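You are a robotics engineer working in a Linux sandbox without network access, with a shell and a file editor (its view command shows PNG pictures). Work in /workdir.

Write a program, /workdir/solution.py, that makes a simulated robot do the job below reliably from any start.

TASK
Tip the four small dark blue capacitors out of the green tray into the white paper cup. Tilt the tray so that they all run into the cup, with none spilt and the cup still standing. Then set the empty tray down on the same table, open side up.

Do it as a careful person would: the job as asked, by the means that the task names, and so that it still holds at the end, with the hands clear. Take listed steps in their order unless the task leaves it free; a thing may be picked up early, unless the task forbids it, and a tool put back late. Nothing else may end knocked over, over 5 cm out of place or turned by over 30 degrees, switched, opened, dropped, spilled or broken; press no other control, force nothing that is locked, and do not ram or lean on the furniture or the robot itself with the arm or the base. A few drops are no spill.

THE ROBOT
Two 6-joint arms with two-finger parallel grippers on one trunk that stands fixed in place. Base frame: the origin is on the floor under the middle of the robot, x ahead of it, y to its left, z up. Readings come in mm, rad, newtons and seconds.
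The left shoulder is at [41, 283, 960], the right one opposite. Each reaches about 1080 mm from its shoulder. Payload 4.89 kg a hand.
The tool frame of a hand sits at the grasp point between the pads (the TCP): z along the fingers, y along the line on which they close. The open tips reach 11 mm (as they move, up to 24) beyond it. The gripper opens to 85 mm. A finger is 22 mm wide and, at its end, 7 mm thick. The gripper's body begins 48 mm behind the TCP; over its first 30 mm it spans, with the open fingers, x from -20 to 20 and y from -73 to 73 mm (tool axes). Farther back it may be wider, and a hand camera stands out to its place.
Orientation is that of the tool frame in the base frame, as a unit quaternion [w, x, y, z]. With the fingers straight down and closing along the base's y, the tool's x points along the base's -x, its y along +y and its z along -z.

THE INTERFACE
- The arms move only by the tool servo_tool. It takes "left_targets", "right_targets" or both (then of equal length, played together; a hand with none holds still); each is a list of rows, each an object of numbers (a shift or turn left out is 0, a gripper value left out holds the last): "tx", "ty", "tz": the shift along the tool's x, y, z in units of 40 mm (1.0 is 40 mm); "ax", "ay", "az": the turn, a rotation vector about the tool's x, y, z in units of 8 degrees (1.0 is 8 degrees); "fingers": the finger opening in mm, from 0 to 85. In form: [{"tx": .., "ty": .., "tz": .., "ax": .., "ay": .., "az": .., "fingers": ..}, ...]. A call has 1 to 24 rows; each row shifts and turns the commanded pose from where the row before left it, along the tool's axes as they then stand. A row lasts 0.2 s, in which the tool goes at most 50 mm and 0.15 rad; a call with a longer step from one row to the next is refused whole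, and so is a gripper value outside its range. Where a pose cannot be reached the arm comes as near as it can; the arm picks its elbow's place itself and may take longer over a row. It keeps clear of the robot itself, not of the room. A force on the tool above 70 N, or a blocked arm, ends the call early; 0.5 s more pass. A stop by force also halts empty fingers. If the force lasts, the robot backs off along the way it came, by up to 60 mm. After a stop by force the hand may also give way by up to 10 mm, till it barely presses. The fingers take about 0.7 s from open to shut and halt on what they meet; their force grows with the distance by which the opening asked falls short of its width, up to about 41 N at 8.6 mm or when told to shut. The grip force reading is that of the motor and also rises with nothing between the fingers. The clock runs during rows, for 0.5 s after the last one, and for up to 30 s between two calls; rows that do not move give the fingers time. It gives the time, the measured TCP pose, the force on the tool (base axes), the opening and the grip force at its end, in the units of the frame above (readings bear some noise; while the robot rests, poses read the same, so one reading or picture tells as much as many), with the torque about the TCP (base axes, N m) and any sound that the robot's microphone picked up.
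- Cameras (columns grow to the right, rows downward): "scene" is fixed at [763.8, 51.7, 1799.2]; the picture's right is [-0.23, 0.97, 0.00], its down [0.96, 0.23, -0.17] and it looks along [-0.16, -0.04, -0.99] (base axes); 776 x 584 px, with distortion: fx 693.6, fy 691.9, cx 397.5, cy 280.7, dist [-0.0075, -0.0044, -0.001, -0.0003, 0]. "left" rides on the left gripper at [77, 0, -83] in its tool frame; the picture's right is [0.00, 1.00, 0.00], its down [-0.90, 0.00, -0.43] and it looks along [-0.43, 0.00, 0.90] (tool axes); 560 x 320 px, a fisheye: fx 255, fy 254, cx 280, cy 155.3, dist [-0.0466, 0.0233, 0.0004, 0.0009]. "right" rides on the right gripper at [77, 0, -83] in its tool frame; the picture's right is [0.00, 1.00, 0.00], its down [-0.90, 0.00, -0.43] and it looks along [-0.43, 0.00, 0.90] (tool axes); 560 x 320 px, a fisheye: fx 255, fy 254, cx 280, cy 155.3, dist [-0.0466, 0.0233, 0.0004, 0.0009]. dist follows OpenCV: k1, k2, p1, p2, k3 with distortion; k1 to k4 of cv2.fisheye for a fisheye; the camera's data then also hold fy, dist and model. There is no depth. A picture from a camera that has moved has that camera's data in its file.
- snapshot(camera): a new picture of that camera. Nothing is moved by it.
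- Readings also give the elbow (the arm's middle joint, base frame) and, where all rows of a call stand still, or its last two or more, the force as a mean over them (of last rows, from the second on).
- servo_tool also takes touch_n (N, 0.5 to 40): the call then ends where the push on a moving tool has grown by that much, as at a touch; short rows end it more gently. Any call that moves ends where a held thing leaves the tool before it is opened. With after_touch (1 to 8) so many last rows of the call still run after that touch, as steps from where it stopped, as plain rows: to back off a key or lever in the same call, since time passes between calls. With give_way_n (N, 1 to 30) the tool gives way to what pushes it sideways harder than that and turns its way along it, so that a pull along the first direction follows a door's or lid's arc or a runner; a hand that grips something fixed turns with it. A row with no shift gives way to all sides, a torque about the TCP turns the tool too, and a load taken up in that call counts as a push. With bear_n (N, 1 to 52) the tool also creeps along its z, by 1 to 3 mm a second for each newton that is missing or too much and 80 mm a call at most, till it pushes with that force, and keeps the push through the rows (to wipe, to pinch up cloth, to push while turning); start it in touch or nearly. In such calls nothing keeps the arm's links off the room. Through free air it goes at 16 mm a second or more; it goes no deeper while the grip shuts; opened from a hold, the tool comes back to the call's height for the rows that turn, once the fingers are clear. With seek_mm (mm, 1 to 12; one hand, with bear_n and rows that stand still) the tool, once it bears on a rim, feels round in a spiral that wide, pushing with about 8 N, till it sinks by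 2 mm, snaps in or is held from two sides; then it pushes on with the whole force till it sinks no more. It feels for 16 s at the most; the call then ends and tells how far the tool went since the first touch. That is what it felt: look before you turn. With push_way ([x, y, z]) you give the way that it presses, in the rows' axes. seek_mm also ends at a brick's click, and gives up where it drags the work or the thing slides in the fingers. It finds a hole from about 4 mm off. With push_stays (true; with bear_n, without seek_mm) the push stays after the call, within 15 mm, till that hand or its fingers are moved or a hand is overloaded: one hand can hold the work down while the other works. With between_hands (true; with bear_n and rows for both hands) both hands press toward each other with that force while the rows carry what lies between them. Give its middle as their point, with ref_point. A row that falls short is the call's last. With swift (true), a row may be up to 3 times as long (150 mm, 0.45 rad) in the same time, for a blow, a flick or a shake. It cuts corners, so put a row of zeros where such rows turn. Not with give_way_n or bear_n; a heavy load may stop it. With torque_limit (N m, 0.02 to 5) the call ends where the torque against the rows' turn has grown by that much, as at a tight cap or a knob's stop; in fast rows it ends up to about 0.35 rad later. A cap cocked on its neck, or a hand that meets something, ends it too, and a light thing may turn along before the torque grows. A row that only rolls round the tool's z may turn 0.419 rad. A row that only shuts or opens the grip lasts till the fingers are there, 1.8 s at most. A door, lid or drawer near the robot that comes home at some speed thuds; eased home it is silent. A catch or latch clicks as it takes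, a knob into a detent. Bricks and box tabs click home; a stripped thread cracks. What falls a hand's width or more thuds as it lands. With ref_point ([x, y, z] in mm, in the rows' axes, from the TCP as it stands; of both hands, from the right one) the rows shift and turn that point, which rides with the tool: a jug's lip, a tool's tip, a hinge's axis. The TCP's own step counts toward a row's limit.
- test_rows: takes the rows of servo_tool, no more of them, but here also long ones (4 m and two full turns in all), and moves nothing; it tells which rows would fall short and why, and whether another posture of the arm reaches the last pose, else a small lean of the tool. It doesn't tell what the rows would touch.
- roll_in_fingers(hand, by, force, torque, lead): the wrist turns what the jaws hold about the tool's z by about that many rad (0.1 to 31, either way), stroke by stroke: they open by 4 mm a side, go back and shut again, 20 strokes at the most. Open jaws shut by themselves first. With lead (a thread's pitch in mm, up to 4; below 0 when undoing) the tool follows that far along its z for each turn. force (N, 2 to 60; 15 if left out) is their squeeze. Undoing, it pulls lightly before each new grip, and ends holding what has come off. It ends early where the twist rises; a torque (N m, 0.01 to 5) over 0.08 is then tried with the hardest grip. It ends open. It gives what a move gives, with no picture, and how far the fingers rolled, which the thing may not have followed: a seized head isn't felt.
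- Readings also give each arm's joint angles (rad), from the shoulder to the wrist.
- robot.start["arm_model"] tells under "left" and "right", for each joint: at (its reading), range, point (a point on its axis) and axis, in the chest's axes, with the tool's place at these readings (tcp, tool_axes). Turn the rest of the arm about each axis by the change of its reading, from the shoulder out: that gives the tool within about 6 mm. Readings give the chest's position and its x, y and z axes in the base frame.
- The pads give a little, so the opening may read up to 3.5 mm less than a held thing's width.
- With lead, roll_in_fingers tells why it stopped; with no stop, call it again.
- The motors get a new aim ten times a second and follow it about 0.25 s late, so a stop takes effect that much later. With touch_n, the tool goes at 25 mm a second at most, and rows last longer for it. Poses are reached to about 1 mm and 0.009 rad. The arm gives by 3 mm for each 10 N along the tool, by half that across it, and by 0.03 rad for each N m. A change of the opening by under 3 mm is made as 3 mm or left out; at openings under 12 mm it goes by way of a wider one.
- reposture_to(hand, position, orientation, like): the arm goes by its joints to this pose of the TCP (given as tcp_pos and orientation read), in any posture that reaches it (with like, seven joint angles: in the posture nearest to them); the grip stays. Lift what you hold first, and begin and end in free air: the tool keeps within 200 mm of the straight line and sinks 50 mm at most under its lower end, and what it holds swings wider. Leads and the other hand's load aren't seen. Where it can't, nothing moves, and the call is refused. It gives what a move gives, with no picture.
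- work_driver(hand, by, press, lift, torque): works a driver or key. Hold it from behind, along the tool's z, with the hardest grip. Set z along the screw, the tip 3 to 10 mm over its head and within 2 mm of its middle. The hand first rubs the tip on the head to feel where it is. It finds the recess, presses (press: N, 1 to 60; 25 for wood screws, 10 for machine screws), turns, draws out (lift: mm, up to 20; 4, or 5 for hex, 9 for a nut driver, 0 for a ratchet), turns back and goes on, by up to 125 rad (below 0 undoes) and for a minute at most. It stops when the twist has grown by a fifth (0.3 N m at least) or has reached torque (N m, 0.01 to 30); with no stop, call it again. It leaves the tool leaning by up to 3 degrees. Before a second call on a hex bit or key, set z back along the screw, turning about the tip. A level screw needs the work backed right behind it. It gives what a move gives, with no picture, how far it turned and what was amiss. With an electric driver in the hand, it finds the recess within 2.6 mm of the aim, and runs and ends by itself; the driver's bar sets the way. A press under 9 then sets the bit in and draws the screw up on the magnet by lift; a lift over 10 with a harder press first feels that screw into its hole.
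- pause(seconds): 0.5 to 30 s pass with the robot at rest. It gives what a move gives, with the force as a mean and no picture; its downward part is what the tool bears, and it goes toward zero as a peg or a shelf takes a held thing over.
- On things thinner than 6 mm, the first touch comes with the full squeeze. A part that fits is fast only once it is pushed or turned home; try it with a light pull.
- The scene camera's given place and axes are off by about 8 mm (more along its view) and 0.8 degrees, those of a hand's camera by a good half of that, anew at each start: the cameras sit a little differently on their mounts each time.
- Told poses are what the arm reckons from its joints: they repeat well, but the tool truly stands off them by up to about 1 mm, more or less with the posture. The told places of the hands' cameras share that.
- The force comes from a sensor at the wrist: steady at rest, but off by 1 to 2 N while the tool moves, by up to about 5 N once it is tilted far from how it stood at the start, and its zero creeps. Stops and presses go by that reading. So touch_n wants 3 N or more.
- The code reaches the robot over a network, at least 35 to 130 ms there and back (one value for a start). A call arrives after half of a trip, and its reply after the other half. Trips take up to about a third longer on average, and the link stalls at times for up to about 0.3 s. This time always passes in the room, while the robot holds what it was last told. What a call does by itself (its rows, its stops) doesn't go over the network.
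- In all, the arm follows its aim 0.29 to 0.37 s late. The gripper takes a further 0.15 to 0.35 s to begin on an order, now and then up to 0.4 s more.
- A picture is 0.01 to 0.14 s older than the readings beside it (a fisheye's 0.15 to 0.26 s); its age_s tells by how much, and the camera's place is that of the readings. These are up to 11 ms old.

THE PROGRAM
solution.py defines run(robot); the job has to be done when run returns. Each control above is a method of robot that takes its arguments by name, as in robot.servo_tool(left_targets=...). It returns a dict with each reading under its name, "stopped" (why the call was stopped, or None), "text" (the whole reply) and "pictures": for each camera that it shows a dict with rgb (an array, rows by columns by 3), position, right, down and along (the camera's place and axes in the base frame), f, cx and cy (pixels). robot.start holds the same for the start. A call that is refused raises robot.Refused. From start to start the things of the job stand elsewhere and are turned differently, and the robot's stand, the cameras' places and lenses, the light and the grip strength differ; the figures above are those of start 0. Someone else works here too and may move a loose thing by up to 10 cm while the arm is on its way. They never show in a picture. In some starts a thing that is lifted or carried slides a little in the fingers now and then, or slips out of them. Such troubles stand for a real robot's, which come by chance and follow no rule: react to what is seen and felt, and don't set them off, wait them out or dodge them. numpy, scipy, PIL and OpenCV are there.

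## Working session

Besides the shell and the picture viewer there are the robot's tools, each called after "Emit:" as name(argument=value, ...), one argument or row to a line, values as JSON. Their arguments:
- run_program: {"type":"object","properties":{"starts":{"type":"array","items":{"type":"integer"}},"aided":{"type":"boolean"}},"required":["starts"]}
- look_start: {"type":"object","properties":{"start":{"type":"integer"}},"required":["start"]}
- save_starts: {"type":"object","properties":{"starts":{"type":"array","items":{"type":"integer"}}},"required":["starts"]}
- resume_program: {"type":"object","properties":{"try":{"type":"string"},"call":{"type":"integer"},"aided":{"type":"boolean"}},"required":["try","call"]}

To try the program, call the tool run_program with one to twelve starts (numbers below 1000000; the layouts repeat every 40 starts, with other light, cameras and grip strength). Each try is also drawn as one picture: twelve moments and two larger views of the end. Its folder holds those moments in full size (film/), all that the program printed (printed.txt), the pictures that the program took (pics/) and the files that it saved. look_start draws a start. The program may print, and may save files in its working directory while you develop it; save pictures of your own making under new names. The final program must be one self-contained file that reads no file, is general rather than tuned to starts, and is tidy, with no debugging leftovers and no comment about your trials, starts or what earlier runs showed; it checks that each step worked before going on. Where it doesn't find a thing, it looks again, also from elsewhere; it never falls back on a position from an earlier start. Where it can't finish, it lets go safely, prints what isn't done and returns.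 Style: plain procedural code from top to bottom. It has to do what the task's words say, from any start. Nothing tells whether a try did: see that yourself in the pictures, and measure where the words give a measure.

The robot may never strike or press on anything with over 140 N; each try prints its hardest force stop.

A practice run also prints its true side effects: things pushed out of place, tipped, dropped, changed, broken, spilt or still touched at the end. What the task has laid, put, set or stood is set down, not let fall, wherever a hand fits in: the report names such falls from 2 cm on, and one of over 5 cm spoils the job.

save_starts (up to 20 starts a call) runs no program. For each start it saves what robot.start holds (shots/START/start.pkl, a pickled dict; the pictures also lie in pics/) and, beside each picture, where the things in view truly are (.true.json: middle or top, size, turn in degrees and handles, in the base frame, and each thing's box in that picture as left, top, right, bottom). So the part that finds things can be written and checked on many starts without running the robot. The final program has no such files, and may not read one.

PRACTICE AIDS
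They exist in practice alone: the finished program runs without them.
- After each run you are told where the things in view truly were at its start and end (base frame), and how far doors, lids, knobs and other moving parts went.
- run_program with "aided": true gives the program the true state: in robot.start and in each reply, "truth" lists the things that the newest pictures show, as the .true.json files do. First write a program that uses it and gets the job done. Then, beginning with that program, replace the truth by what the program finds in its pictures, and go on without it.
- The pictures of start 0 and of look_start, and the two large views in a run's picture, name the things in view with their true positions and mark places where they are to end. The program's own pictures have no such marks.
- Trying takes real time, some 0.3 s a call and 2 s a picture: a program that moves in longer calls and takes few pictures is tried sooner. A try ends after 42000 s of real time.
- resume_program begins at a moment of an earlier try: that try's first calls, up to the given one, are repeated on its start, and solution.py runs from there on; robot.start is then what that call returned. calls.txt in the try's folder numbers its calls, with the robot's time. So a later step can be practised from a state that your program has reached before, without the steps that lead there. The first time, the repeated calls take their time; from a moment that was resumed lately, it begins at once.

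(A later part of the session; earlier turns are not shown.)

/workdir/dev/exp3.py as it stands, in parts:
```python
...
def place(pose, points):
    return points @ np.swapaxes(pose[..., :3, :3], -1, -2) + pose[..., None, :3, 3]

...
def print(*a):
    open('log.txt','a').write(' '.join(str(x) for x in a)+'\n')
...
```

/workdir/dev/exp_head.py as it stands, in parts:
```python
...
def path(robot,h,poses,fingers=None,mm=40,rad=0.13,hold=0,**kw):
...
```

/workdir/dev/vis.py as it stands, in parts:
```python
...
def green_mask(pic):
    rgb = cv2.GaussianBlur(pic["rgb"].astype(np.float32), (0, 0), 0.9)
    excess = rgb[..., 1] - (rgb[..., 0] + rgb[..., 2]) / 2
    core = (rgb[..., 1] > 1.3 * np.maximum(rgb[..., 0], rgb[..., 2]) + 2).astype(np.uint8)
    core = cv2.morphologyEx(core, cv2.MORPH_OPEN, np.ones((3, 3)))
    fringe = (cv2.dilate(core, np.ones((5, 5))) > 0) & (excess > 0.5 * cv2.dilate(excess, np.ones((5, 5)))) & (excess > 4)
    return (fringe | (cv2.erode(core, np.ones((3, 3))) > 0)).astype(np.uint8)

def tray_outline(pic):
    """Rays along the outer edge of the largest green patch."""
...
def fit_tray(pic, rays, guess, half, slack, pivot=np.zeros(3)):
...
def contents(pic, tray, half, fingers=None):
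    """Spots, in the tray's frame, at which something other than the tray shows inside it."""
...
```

View /workdir/dev/m.png

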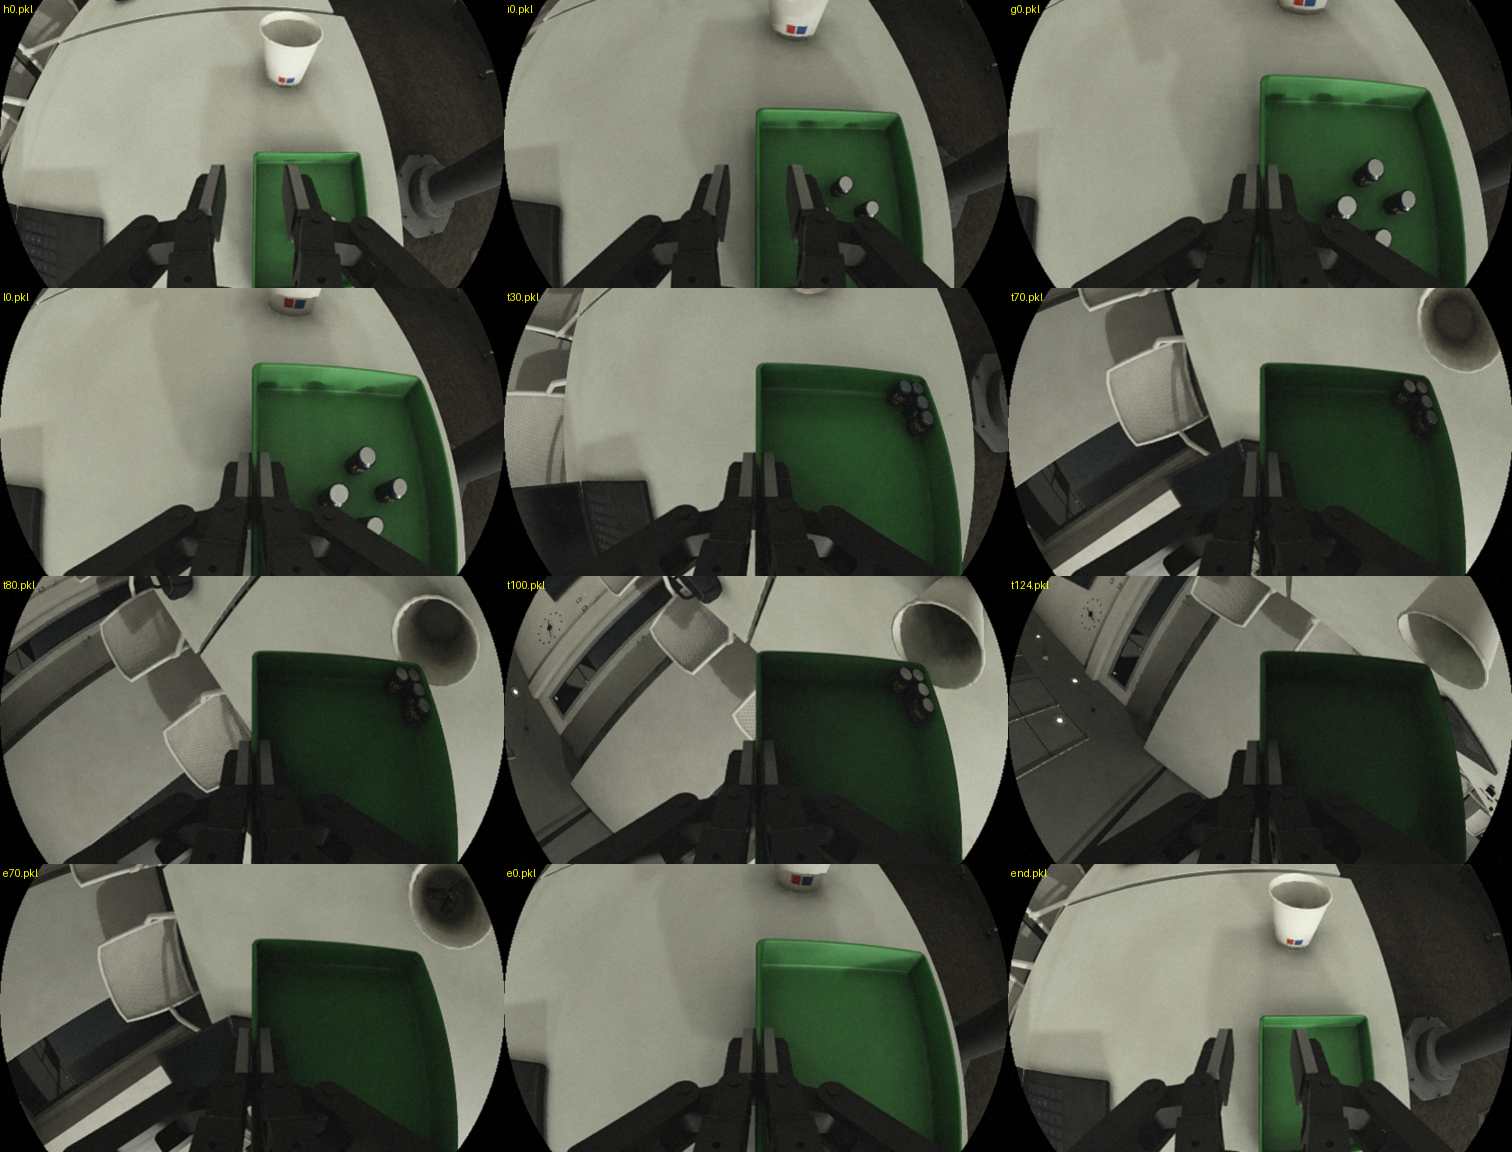

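```bash
cd /workdir/dev; cat > ev_hand.py <<'EOF'
from vis import *
import pickle,glob,json,time,os
np.set_printoptions(suppress=True,linewidth=220,precision=1)
for d in sorted(glob.glob('/workdir/runs/004*')):
    print(d)
    shift=None
    for n in('g0','l0','l1','l2','t30','t70','t80','t100','t124','e70','e0'):
        if not os.path.exists(f'{d}/{n}.pkl'): continue
        r=pickle.load(open(f'{d}/{n}.pkl','rb')); pic=dict(list(r['pictures'].values())[0]); g=r['grip']
        tool=r['tools'][g['arm']['hand']]; G=tool@np.linalg.inv(g['tool'])
        t=[t for t in r['truth'] if t['name']=='print tray']
        if shift is not None: pic['position']=np.array(pic['position'])+tool[:3,:3]@shift
        rays=tray_outline(pic)
        if rays is None or not t: print('  ',n,'none'); continue
        t=t[0]
        if shift is None:
            T,q=fit_tray(pic,rays,G,g['half'],np.array([20,20,20,.3,.3,2]),g['tool'][:3,3])
            off=G[:3,:3].T@(place(T,g['tool'][None,:3,3])[0]-tool[:3,3]); print('   cal',off,q)
            shift=-tool[:3,:3].T@G[:3,:3]@off
            pic['position']=np.array(pic['position'])+tool[:3,:3]@shift
        t0=time.time()
        T,q=fit_tray(pic,rays,G,g['half'],np.array([8,1,10,3,8,2]),g['tool'][:3,3])
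        D=np.linalg.inv(G)@T
        c=(np.linalg.inv(G)@[*t['centre'],1])[:3]-[0,0,15]
        sp=contents(pic,T,g['half'],g['tool'][:3,3])
        print('  ',n,'true',c,'fit',place(D,np.array([[0,0,15.]]))[0]-[0,0,15],np.degrees(Rotation.from_matrix(D[:3,:3]).as_rotvec()),round(q,2),'spots',len(sp),(np.linalg.norm((sp-g['corner'])[:,:2],axis=1).max().round(),sp.mean(0)-g['corner']) if len(sp) else '',round(time.time()-t0,2))
EOF
python ev_hand.py 2>&1 | cut -c1-170 | head -120
```

```text
/workdir/runs/004_start1
   cal [ 3.2  4.5 -2.8] 0.9655172413793104
   g0 true [-0.3  0.1  0. ] fit [-1.  -0.1  0.2] [ 0.4 -0.2 -0.3] 0.97 spots 450 (np.float64(99.0), array([-69.1,  52.1, -16. ])) 0.03
   l0 true [  0.9  -0.1 -18.3] fit [ -0.6   0.2 -17.5] [ 1.4 -0.2  0.2] 0.97 spots 413 (np.float64(100.0), array([-68.2,  54.6, -16. ])) 0.03
   l1 true [  0.6   1.4 -20.4] fit [  0.9   1.6 -12.2] [ 5.1 -0.6 -0. ] 0.95 spots 475 (np.float64(100.0), array([-68.6,  53.5, -16. ])) 0.03
   l2 true [-0.3 -0.4  1. ] fit [-1.  -0.1  0.7] [ 0.5 -0.3 -0. ] 0.96 spots 470 (np.float64(99.0), array([-66.4,  53.2, -16. ])) 0.03
   t30 true [-0.2 -0.8  0.2] fit [-1.9  0.3  1.1] [ 0.6 -0.7  0.2] 0.97 spots 1458 (np.float64(67.0), array([-31.1,   7.5, -16. ])) 0.03
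   t70 true [ 6.  0. -3.] fit [ 3.8  0.9 -2.4] [ 1.  -4.5  0.7] 0.97 spots 1397 (np.float64(66.0), array([-31. ,   8.4, -16. ])) 0.03
   t80 true [ 5.6 -0.7 -3.4] fit [ 3.9  0.9 -3.2] [ 0.9 -4.6  0.5] 0.99 spots 1416 (np.float64(66.0), array([-31.1,   8.2, -16. ])) 0.03
   t100 true [ 6.5 -0.8 -3.4] fit [ -9.1  -4.6 -16.8] [-7.5 -2.8 -1.6] 0.63 spots 1139 (np.float64(50.0), array([-19.5,  11.7, -16. ])) 0.06
   t124 true [ 6.7 -0.3 -3.1] fit [ 14.6  -6.8 -14.3] [-3.1 -2.3 -1.5] 0.61 spots 0  0.07
   e70 true [ 5.2 -0.6 -3.5] fit [ 3.8  0.9 -2.7] [ 1.2 -4.5  0.7] 0.97 spots 0  0.03
   e0 true [ 5.8 -0.8 -3.5] fit [ 4.9  0.  -3.2] [ 0.6 -3.9  0.2] 0.97 spots 0  0.03
/workdir/runs/004_start10
   cal [1.7 4.8 0.5] 0.9661016949152542
   g0 true [ 0.1 -0.   0. ] fit [-0.5 -0.1  0.2] [ 0.4 -0.3  0.2] 0.97 spots 429 (np.float64(99.0), array([-68.9,  51.9, -16. ])) 0.02
   l0 true [ 1.   0.1 -0.1] fit [-0.1  0.2  0.1] [ 0.8 -0.2  0.4] 0.97 spots 424 (np.float64(99.0), array([-69.3,  51.4, -16. ])) 0.03
   t30 true [ 14.4   0.7 -74.8] fit [  9.5  -0.6 -67.3] [  1.9 -25.7   2.1] 0.86 spots 887 (np.float64(106.0), array([-33.1,  34.5, -16. ])) 0.08
   t70 true [  -3.8 -237.  -113.5] fit [-2.2  0.   0.1] [ 0.1 11.2  0.6] 0.02 spots 0  0.12
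   t80 true [   4.  -242.4 -136.8] fit [-4.8 -0.   2.8] [ 0.2 26.4  1.2] 0.02 spots 0  0.11
   t100 true [  27.9 -269.2 -100.1] fit [-0.4 -0.7 16.5] [-2.3 23.3  1.2] 0.03 spots 0  0.11
   t124 true [  55.2 -294.9  -49.7] fit [-1.6 -1.1 29.6] [ -4.6 -12.   -0.7] 0.05 spots 0  0.06
   e70 true [  -4.4 -235.7 -115. ] fit [-3.2 -0.1  4.3] [-0.3 20.4  1. ] 0.02 spots 0  0.12
   e0 true [-12.4  27.7 -20.6] fit [-21.9  14.  -15.8] [ 21.6 -11.1   6.6] 0.75 spots 765 (np.float64(45.0), array([-23.3,   5.5, -16. ])) 0.06
/workdir/runs/004_start11
   cal [-3.4  2.1  8.5] 0.9417989417989417
   g0 true [ 0.4 -0.1  0.5] fit [ 0.7 -0.1  0.1] [ 0.1 -0.4  1.1] 0.94 spots 478 (np.float64(98.0), array([-69.4,  51. , -16. ])) 0.03
   l0 true [ 0.1 -0.2  0.6] fit [ 0.5  0.2 -0.3] [ 0.5 -0.2  1. ] 0.96 spots 477 (np.float64(98.0), array([-69.4,  50.9, -16. ])) 0.03
   t30 true [ 1.1  0.3 -0.8] fit [ 0.5  0.4 -1. ] [ 0.5 -0.4  1.1] 0.96 spots 1400 (np.float64(51.0), array([-21.3,   7.9, -16. ])) 0.03
   t70 true [ 0.9 -0.3  0.2] fit [ 0.1  0.7 -0.9] [ 0.5 -0.8  1.2] 0.96 spots 1467 (np.float64(47.0), array([-17.7,   9.6, -16. ])) 0.03
   t80 true [ 1.  -0.  -0.5] fit [ 0.4  0.8 -1.4] [ 0.4 -0.9  1.2] 0.96 spots 1521 (np.float64(48.0), array([-18.1,   9.7, -16. ])) 0.03
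   t100 true [ 1.2 -0.5 -0.4] fit [-0.2  0.5 -1.9] [ 0.3 -1.1  1.1] 0.95 spots 1593 (np.float64(126.0), array([-17.3,  16.2, -16. ])) 0.03
   t124 true [0.7 0.4 0.8] fit [ 0.2  0.8 -1.5] [ 0.9 -0.7  1.4] 0.95 spots 237 (np.float64(126.0), array([-11.3, 114. , -16. ])) 0.03
   e70 true [ 1.  -0.3 -0.7] fit [-0.   0.5 -1.1] [ 0.5 -0.7  1.1] 0.95 spots 0  0.03
   e0 true [ 131.8   36.  -198.7] fit [49.7  1.3 12.5] [ 7.4 53.1 14.6] 0.41 spots 0  0.08
/workdir/runs/004_start13
   cal [ 1.2 -0.5 -2.2] 0.9710982658959537
   g0 true [-0.9  0.6 -0. ] fit [-0.1 -0.1  0.2] [ 0.5 -0.3  0.6] 0.97 spots 498 (np.float64(100.0), array([-70.7,  50.6, -16. ])) 0.02
   l0 true [ 0.   0.1 -0.4] fit [ 0.1 -0.2 -0.3] [ 0.4 -0.5  0.5] 0.97 spots 492 (np.float64(100.0), array([-70.6,  50.4, -16. ])) 0.02
   t30 true [ 0.1  0.4 -1.2] fit [-0.3  0.1 -0.7] [ 0.5 -0.5  0.7] 0.97 spots 1467 (np.float64(47.0), array([-17.3,  11.8, -16. ])) 0.02
   t70 true [ 2.2  0.1 -2.2] fit [ 2.2  0.4 -2.9] [ 0.7 -1.6  0.8] 0.99 spots 1513 (np.float64(46.0), array([-17.5,   8.5, -16. ])) 0.03
   t80 true [ 2.9 -0.2 -1.5] fit [ 2.1  0.4 -2.7] [ 0.7 -1.7  1. ] 0.99 spots 1578 (np.float64(47.0), array([-17.5,   9.1, -16. ])) 0.03
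   t100 true [ 2.7  0.2 -0.6] fit [-32.2  -3.3  -9.7] [-2.7  3.2 -4.2] 0.47 spots 102 (np.float64(23.0), array([  2.8,  15.6, -16. ])) 0.06
   t124 true [ 2.2 -0.5 -1.1] fit [-18.4   0.4 -54.7] [  3.1 -11.2  -3.3] 0.24 spots 0  0.06
   e70 true [ 3.2 -0.2 -1.7] fit [ 2.2  0.2 -2.5] [ 0.5 -1.3  0.6] 0.98 spots 0  0.02
   e0 true [ 20.1  21.7 -89.9] fit [ 16.2  13.4 -77.4] [ 20.7 -27.3  10.9] 0.86 spots 0  0.04
/workdir/runs/004_start15
   cal [1.5 1.2 1. ] 0.9597701149425287
   g0 true [-0.3  0.3  0.3] fit [-0.2 -0.2 -0.1] [-0.1 -0.5  0.2] 0.96 spots 484 (np.float64(99.0), array([-69.2,  51.6, -16. ])) 0.03
   l0 true [-0.5  0.5 -0.4] fit [ 0.2 -0.3 -0.8] [ 0.2 -0.4  0.2] 0.95 spots 476 (np.float64(99.0), array([-69.6,  51.3, -16. ])) 0.03
   t30 true [  9.3  -4.3 -47.9] fit [  4.   -3.3 -40.3] [ -1.  -12.7  -0.7] 0.57 spots 649 (np.float64(109.0), array([-63.2,  58. , -16. ])) 0.08
   t70 true [  -1.  -245.2  -90.4] fit [-0.8 -0.3  7.2] [-1.1  7.   0.4] 0.02 spots 0  0.13
   t80 true [   4.9 -249.5 -110.7] fit [-3.3 -0.2  5.7] [-0.5 22.8  1.1] 0.02 spots 0  0.12
   t100 true [  23.  -268.   -78.8] fit [ 0.  -0.8 18.2] [-2.8 14.2  0.8] 0.03 spots 0  0.11
   t124 true [  40.5 -288.1  -28.7] fit [-1.8 -1.1 29.3] [ -4.5 -13.8  -0.8] 0.07 spots 0  0.06
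   e70 true [   0.5 -245.5  -90.3] fit [-0.9 -0.3  7.6] [-1.2  8.1  0.4] 0.02 spots 0  0.12
   e0 true [ -1.8   8.6 -19.7] fit [ -4.6   3.3 -19.7] [ 6.7 -4.8  2.8] 0.89 spots 787 (np.float64(112.0), array([-63.7,  61.2, -16. ])) 0.04
/workdir/runs/004_start18
   cal [ 0.6  0.4 -3. ] 0.9425287356321839
   g0 true [ 0.1  1.1 -0.2] fit [-1.4 -0.1  0.7] [ 0.7 -0.4 -0.1] 0.94 spots 1009 (np.float64(127.0), array([-64.6,  75.6, -16. ])) 0.03
   l0 true [ 0.2  1.1 -0. ] fit [-1.3 -0.1  1. ] [ 0.7 -0.3 -0.1] 0.95 spots 1017 (np.float64(127.0), array([-64.7,  75.6, -16. ])) 0.03
   t30 true [-0.3  0.8 -1.2] fit [-1.2 -0.2  0.4] [ 0.7 -0.5 -0.1] 0.94 spots 1344 (np.float64(49.0), array([-11.2,  13.9, -16. ])) 0.03
   t70 true [-0.7  0.4 -0.6] fit [-1.   0.1  0.6] [ 0.9 -0.2  0.2] 0.93 spots 1437 (np.float64(49.0), array([-11.9,  13.3, -16. ])) 0.03
   t80 true [ 0.2 -0.  -1. ] fit [-1.  -0.2  0.6] [ 0.5 -0.5  0.3] 0.94 spots 1434 (np.float64(50.0), array([-12.1,  14. , -16. ])) 0.03
   t100 true [-0.   0.4 -1.2] fit [ 1.6 -0.1 -1.9] [-0.5  1.  -0.5] 0.9 spots 1514 (np.float64(48.0), array([-12.5,  12.2, -16. ])) 0.07
   t124 true [ 0.3 -0.4 -1.1] fit [ 0.2 -0.3 -0.3] [-0.   0.7 -0.6] 0.94 spots 148 (np.float64(155.0), array([ -7.8, 149.4, -16. ])) 0.03
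   e70 true [-0.1  0.  -0.7] fit [-1.   0.1  0.8] [ 0.8 -0.4  0.3] 0.94 spots 0  0.03
   e0 true [ 0.5  0.6 -0.4] fit [-1.5  0.   0.8] [ 1.  -0.5  0. ] 0.94 spots 0  0.03
/workdir/runs/004_start2
   cal [-2.1 -0.8  6.8] 0.9608938547486033
   g0 true [-0.9 -0.6  0.4] fit [-0.6 -0.1  0.1] [ 0.3 -0.4  0.2] 0.96 spots 419 (np.float64(97.0), array([-68.4,  51.5, -16. ])) 0.03
   l0 true [-0.2 -0.1  0.2] fit [-0.3 -0.2  0.1] [ 0.4 -0.3  0.2] 0.97 spots 428 (np.float64(98.0), array([-68.7,  51.4, -16. ])) 0.03
   t30 true [-0.3 -0.5 -0.3] fit [ 0.2 -0.  -0.5] [ 0.6 -0.8  0.5] 0.96 spots 1264 (np.float64(46.0), array([-18.2,   9.7, -16. ])) 0.03
   t70 true [ 0.5 -1.   0.2] fit [-0.4  0.1 -1. ] [ 0.6 -0.9  0.5] 0.96 spots 1395 (np.float64(46.0), array([-16.8,   9.6, -16. ])) 0.03
   t80 true [-0.3 -0.7  0.7] fit [-0.5  0.3 -1.3] [ 0.5 -0.8  0.5] 0.98 spots 1376 (np.float64(47.0), array([-17.7,   9.7, -16. ])) 0.03
   t100 true [-0.4 -1.   1.3] fit [-0.6  0.1 -1.8] [ 0.4 -0.9  0.4] 0.98 spots 1492 (np.float64(47.0), array([-17. ,   9.6, -16. ])) 0.02
   t124 true [-0.4 -0.5  1.8] fit [-0.7  0.2 -2. ] [ 0.7 -0.8  0.2] 0.94 spots 0  0.03
   e70 true [-0.3 -0.7  1.2] fit [-0.6  0.2 -0.8] [ 0.6 -1.   0.6] 0.97 spots 0  0.03
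   e0 true [ 0.  -0.8 -0. ] fit [ 0.4 -0.2 -0.3] [ 0.3 -0.1  0.2] 0.96 spots 0  0.03
/workdir/runs/004_start4
   cal [2.  3.4 2.8] 0.9717514124293786
   g0 true [-0.3  0.  -0. ] fit [ 0.  -0.   0.3] [ 0.5 -0.1  0.6] 0.97 spots 470 (np.float64(99.0), array([-69.3,  52. , -16. ])) 0.03
   l0 true [ 0.7  0.2 -0.5] fit [ 0.5 -0.2 -0.3] [0.3 0.2 0.5] 0.97 spots 470 (np.float64(99.0), array([-69.3,  51.7, -16. ])) 0.03
   t30 true [ 0.4  0.1 -0.2] fit [ 0.4  0.3 -0.4] [ 0.4 -0.6  1. ] 0.96 spots 1442 (np.float64(47.0), array([-17.7,   9.4, -16. ])) 0.03
   t70 true [ 0.9 -0.1 -0.4] fit [ 2.6 -3.7 -7.8] [-2.7  1.3 -1.5] 0.68 spots 1555 (np.float64(47.0), array([-13.7,  12.7, -16. ])) 0.06
   t80 true [ 0.8  0.1 -0. ] fit [-0.1  0.9 -0.6] [ 0.5 -1.1  1.3] 0.98 spots 1466 (np.float64(48.0), array([-17.8,  10.7, -16. ])) 0.03
   t100 true [ 0.4 -0.  -0.6] fit [-18.3  -5.1 -15.4] [-11.5   2.2  -2. ] 0.62 spots 624 (np.float64(29.0), array([ -5.4,  11.8, -16. ])) 0.1
   t124 true [ 0.3  0.  -0.1] fit [ 48.2  -2.  -16.7] [-2.4 12.3 -0.5] 0.1 spots 5471 (np.float64(198.0), array([-35.5,  71.6, -16. ])) 0.1
   e70 true [-0.5  0.9 -0.4] fit [-1.2  0.8 -0.6] [ 0.9 -1.2  1.3] 0.97 spots 0  0.03
   e0 true [ 0.9 -0.2 -0.3] fit [ 0.6  0.1 -0.3] [0.5 0.  0.7] 0.97 spots 0  0.03
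/workdir/runs/004_start5
   cal [ 5.9 -1.  -4.7] 0.9705882352941176
   g0 true [-0.1  0.6 -0.2] fit [-0.1 -0.1  0.1] [ 0.3 -0.2  0.3] 0.97 spots 480 (np.float64(99.0), array([-69.1,  51.3, -16. ])) 0.02
   l0 true [ 0.9  0.5 -1. ] fit [ 0.5 -0.1 -0.1] [ 0.6 -0.1  0.4] 0.96 spots 493 (np.float64(99.0), array([-69.4,  51.2, -16. ])) 0.03
   t30 true [  6.4  -2.8 -37.3] fit [  3.3  -2.3 -33.7] [-3.3 -7.8  1.4] 0.87 spots 539 (np.float64(110.0), array([-68.1,  56.5, -16. ])) 0.05
   t70 true [   6.3 -228.2 -108.8] fit [-2.3 -0.3  7.1] [-0.9 18.5  0.9] 0.02 spots 0  0.12
   t80 true [  -2.7 -263.8  -81.3] fit [-0.5 -0.5 12. ] [-1.9  8.   0.5] 0.02 spots 0  0.12
   t100 true [   8.4 -274.6  -48.3] fit [ 0.  -0.9 22. ] [-3.5  0.1  0. ] 0.04 spots 0  0.08
   t124 true [  18.7 -287.3   -3.5] fit [-1.  -1.4 39.1] [-6.1 -4.5 -0.3] 0.25 spots 0  0.07
   e70 true [   7.9 -227.9 -107. ] fit [-2.4 -0.3  6.9] [-0.8 18.7  0.9] 0.02 spots 0  0.12
   e0 true [ -0.9   3.4 -23.1] fit [ -2.6   1.4 -22.7] [ 3.6 -1.5  2. ] 0.94 spots 270 (np.float64(93.0), array([-46.5,  72.7, -16. ])) 0.03
/workdir/runs/004_start6
   cal [ 0.5 -0.3  5.1] 0.9662921348314607
   g0 true [-0.2  0.1 -0.6] fit [-0.6 -0.1  0.4] [ 0.6 -0.1  0.3] 0.97 spots 470 (np.float64(99.0), array([-69. ,  51.6, -16. ])) 0.02
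   l0 true [0.5 0.  0.1] fit [-0.7 -0.2  0.8] [ 0.4 -0.1  0.2] 0.96 spots 483 (np.float64(99.0), array([-69.2,  51.5, -16. ])) 0.02
   t30 true [ 0.8  0.1 -0.9] fit [-0.6  0.1 -0.4] [ 0.6 -0.3  0.4] 0.97 spots 1439 (np.float64(47.0), array([-17.6,   8.3, -16. ])) 0.03
   t70 true [ 0.3 -0.6 -0.4] fit [-1.1  0.2 -1.4] [ 0.7 -0.5  0.5] 0.97 spots 1439 (np.float64(47.0), array([-18.1,   9.6, -16. ])) 0.03
   t80 true [ 0.3  0.1 -0. ] fit [-0.7  0.3 -1.7] [ 0.5 -0.7  0.6] 0.98 spots 1480 (np.float64(48.0), array([-18.1,   9.7, -16. ])) 0.03
   t100 true [ 0.2 -0.3  0.2] fit [-10.   -5.3 -11.4] [-4.5  2.4 -3.2] 0.54 spots 1180 (np.float64(37.0), array([ -6.1,  12.7, -16. ])) 0.1
   t124 true [0.2 0.  0.4] fit [ 1.4 -1.2 -3.8] [-0.1  0.   0. ] 0.85 spots 217 (np.float64(127.0), array([-11.1, 117.4, -16. ])) 0.07
   e70 true [ 0.2 -0.4 -0.1] fit [-0.9  0.2 -1.1] [ 0.7 -0.4  0.5] 0.97 spots 0  0.03
   e0 true [-0.3 -1.  -0.4] fit [-0.4 -0.4  0.3] [0.4 0.1 0.1] 0.96 spots 0  0.03
/workdir/runs/004_start7
   cal [ 1.8 -1.9 -2.3] 0.9655172413793104
   g0 true [ 0.3 -0.1 -0. ] fit [ 0.6 -0.   0.2] [0.4 0.2 0.6] 0.97 spots 482 (np.float64(99.0), array([-69.3,  51.5, -16. ])) 0.02
   l0 true [ 0.2 -0.3  0.4] fit [0.9 0.  0.2] [0.3 0.1 0.6] 0.97 spots 481 (np.float64(99.0), array([-69.4,  51.4, -16. ])) 0.02
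   t30 true [ 1.   0.3 -0.3] fit [ 0.6  0.1 -0.2] [ 0.5 -0.3  1. ] 0.97 spots 1432 (np.float64(47.0), array([-17.1,   8.8, -16. ])) 0.02
   t70 true [ 0.6 -0.2  0.1] fit [ 0.   0.5 -0.5] [ 0.9 -0.7  1.4] 0.97 spots 1416 (np.float64(47.0), array([-17.2,   9.4, -16. ])) 0.03
   t80 true [ 0.9 -0.2 -0.2] fit [ 0.2  0.4 -1.2] [ 0.5 -0.2  1.1] 0.99 spots 1466 (np.float64(48.0), array([-17.5,   9.4, -16. ])) 0.03
   t100 true [ 1.4 -0.2 -0.3] fit [-0.2  0.3 -0.9] [ 0.7 -0.7  1.3] 0.97 spots 1541 (np.float64(48.0), array([-17.2,   9.4, -16. ])) 0.03
```

```bash
cd /workdir/dev; cat > ev_mask.py <<'EOF'
from vis import *
import pickle,sys
ims=[]
for f in sys.argv[1:]:
    r=pickle.load(open('/workdir/runs/'+f+'.pkl','rb')); pic=list(r['pictures'].values())[0]
    m=green_mask(pic); a=pic['rgb']; b=np.clip(a.astype(int)*4,0,255).astype(np.uint8)
    c=a.copy(); c[m>0]=(255,0,255)
    ims.append(np.hstack([a,b,c]))
    print(f,a[150:170,330:350].reshape(-1,3).mean(0).round(1),a[150:170,330:350].reshape(-1,3).std(0).round(1))
cv2.imwrite('m.png',np.vstack(ims)[...,::-1])
EOF
python ev_mask.py 004_start4/t100 004_start4/t124 004_start13/t124 004_start11/t124
```

```text
004_start4/t100 [24.3 36.6 25.3] [1.9 2.4 2. ]
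004_start4/t124 [23.8 33.1 24.4] [1.8 1.9 1.8]
004_start13/t124 [29.8 40.4 25.5] [0.8 1.5 0.8]
004_start11/t124 [25.6 38.9 27.7] [1.5 2.  1.7]
```

View /workdir/dev/m.png

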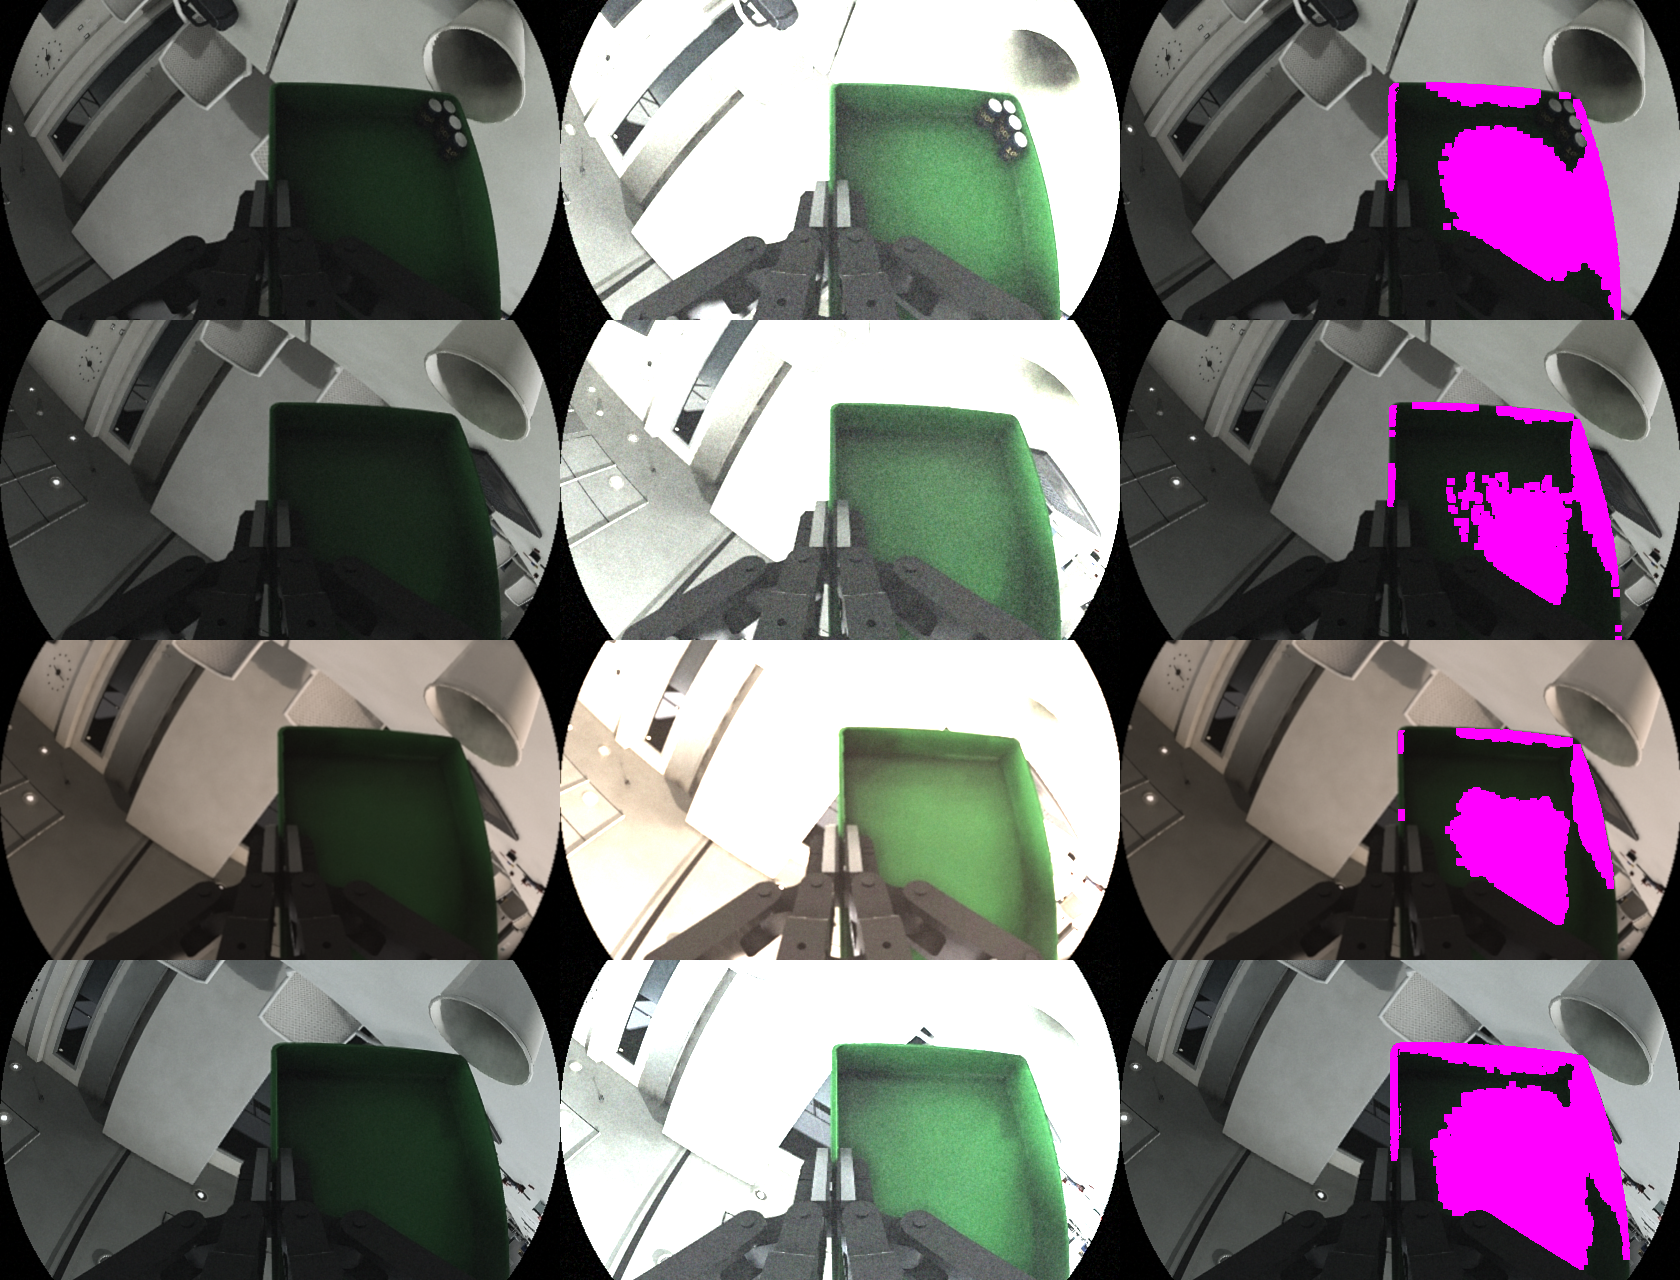

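```bash
cd /workdir/dev; cat > ev_mask.py <<'EOF'
from vis import *
import pickle,sys
def greenness(pic):
    rgb = cv2.GaussianBlur(pic["rgb"].astype(np.float32), (0, 0), 1.0)
    lit = rgb[rgb.min(2) > 10]
    rgb *= np.median(lit[:, 1:2] / lit, axis=0)
    return (rgb[..., 1] - np.maximum(rgb[..., 0], rgb[..., 2])) / (rgb[..., 1] + 3)
ims=[]
for f in sys.argv[1:]:
    r=pickle.load(open('/workdir/runs/'+f+'.pkl','rb')); pic=list(r['pictures'].values())[0]
    g=greenness(pic)
    c=cv2.applyColorMap(np.clip(g/0.4*255,0,255).astype(np.uint8),cv2.COLORMAP_TURBO)
    ims.append(cv2.resize(c,(560,320)))
cv2.imwrite('m.png',np.vstack([np.hstack(ims[i:i+3]) for i in range(0,len(ims),3)]))
EOF
python ev_mask.py 004_start4/t100 004_start4/t124 004_start13/t124 004_start11/t124 004_start13/t100 004_start18/t124 004_start18/g0 004_start1/t100 004_start6/i0
```

```text
(no output)
```

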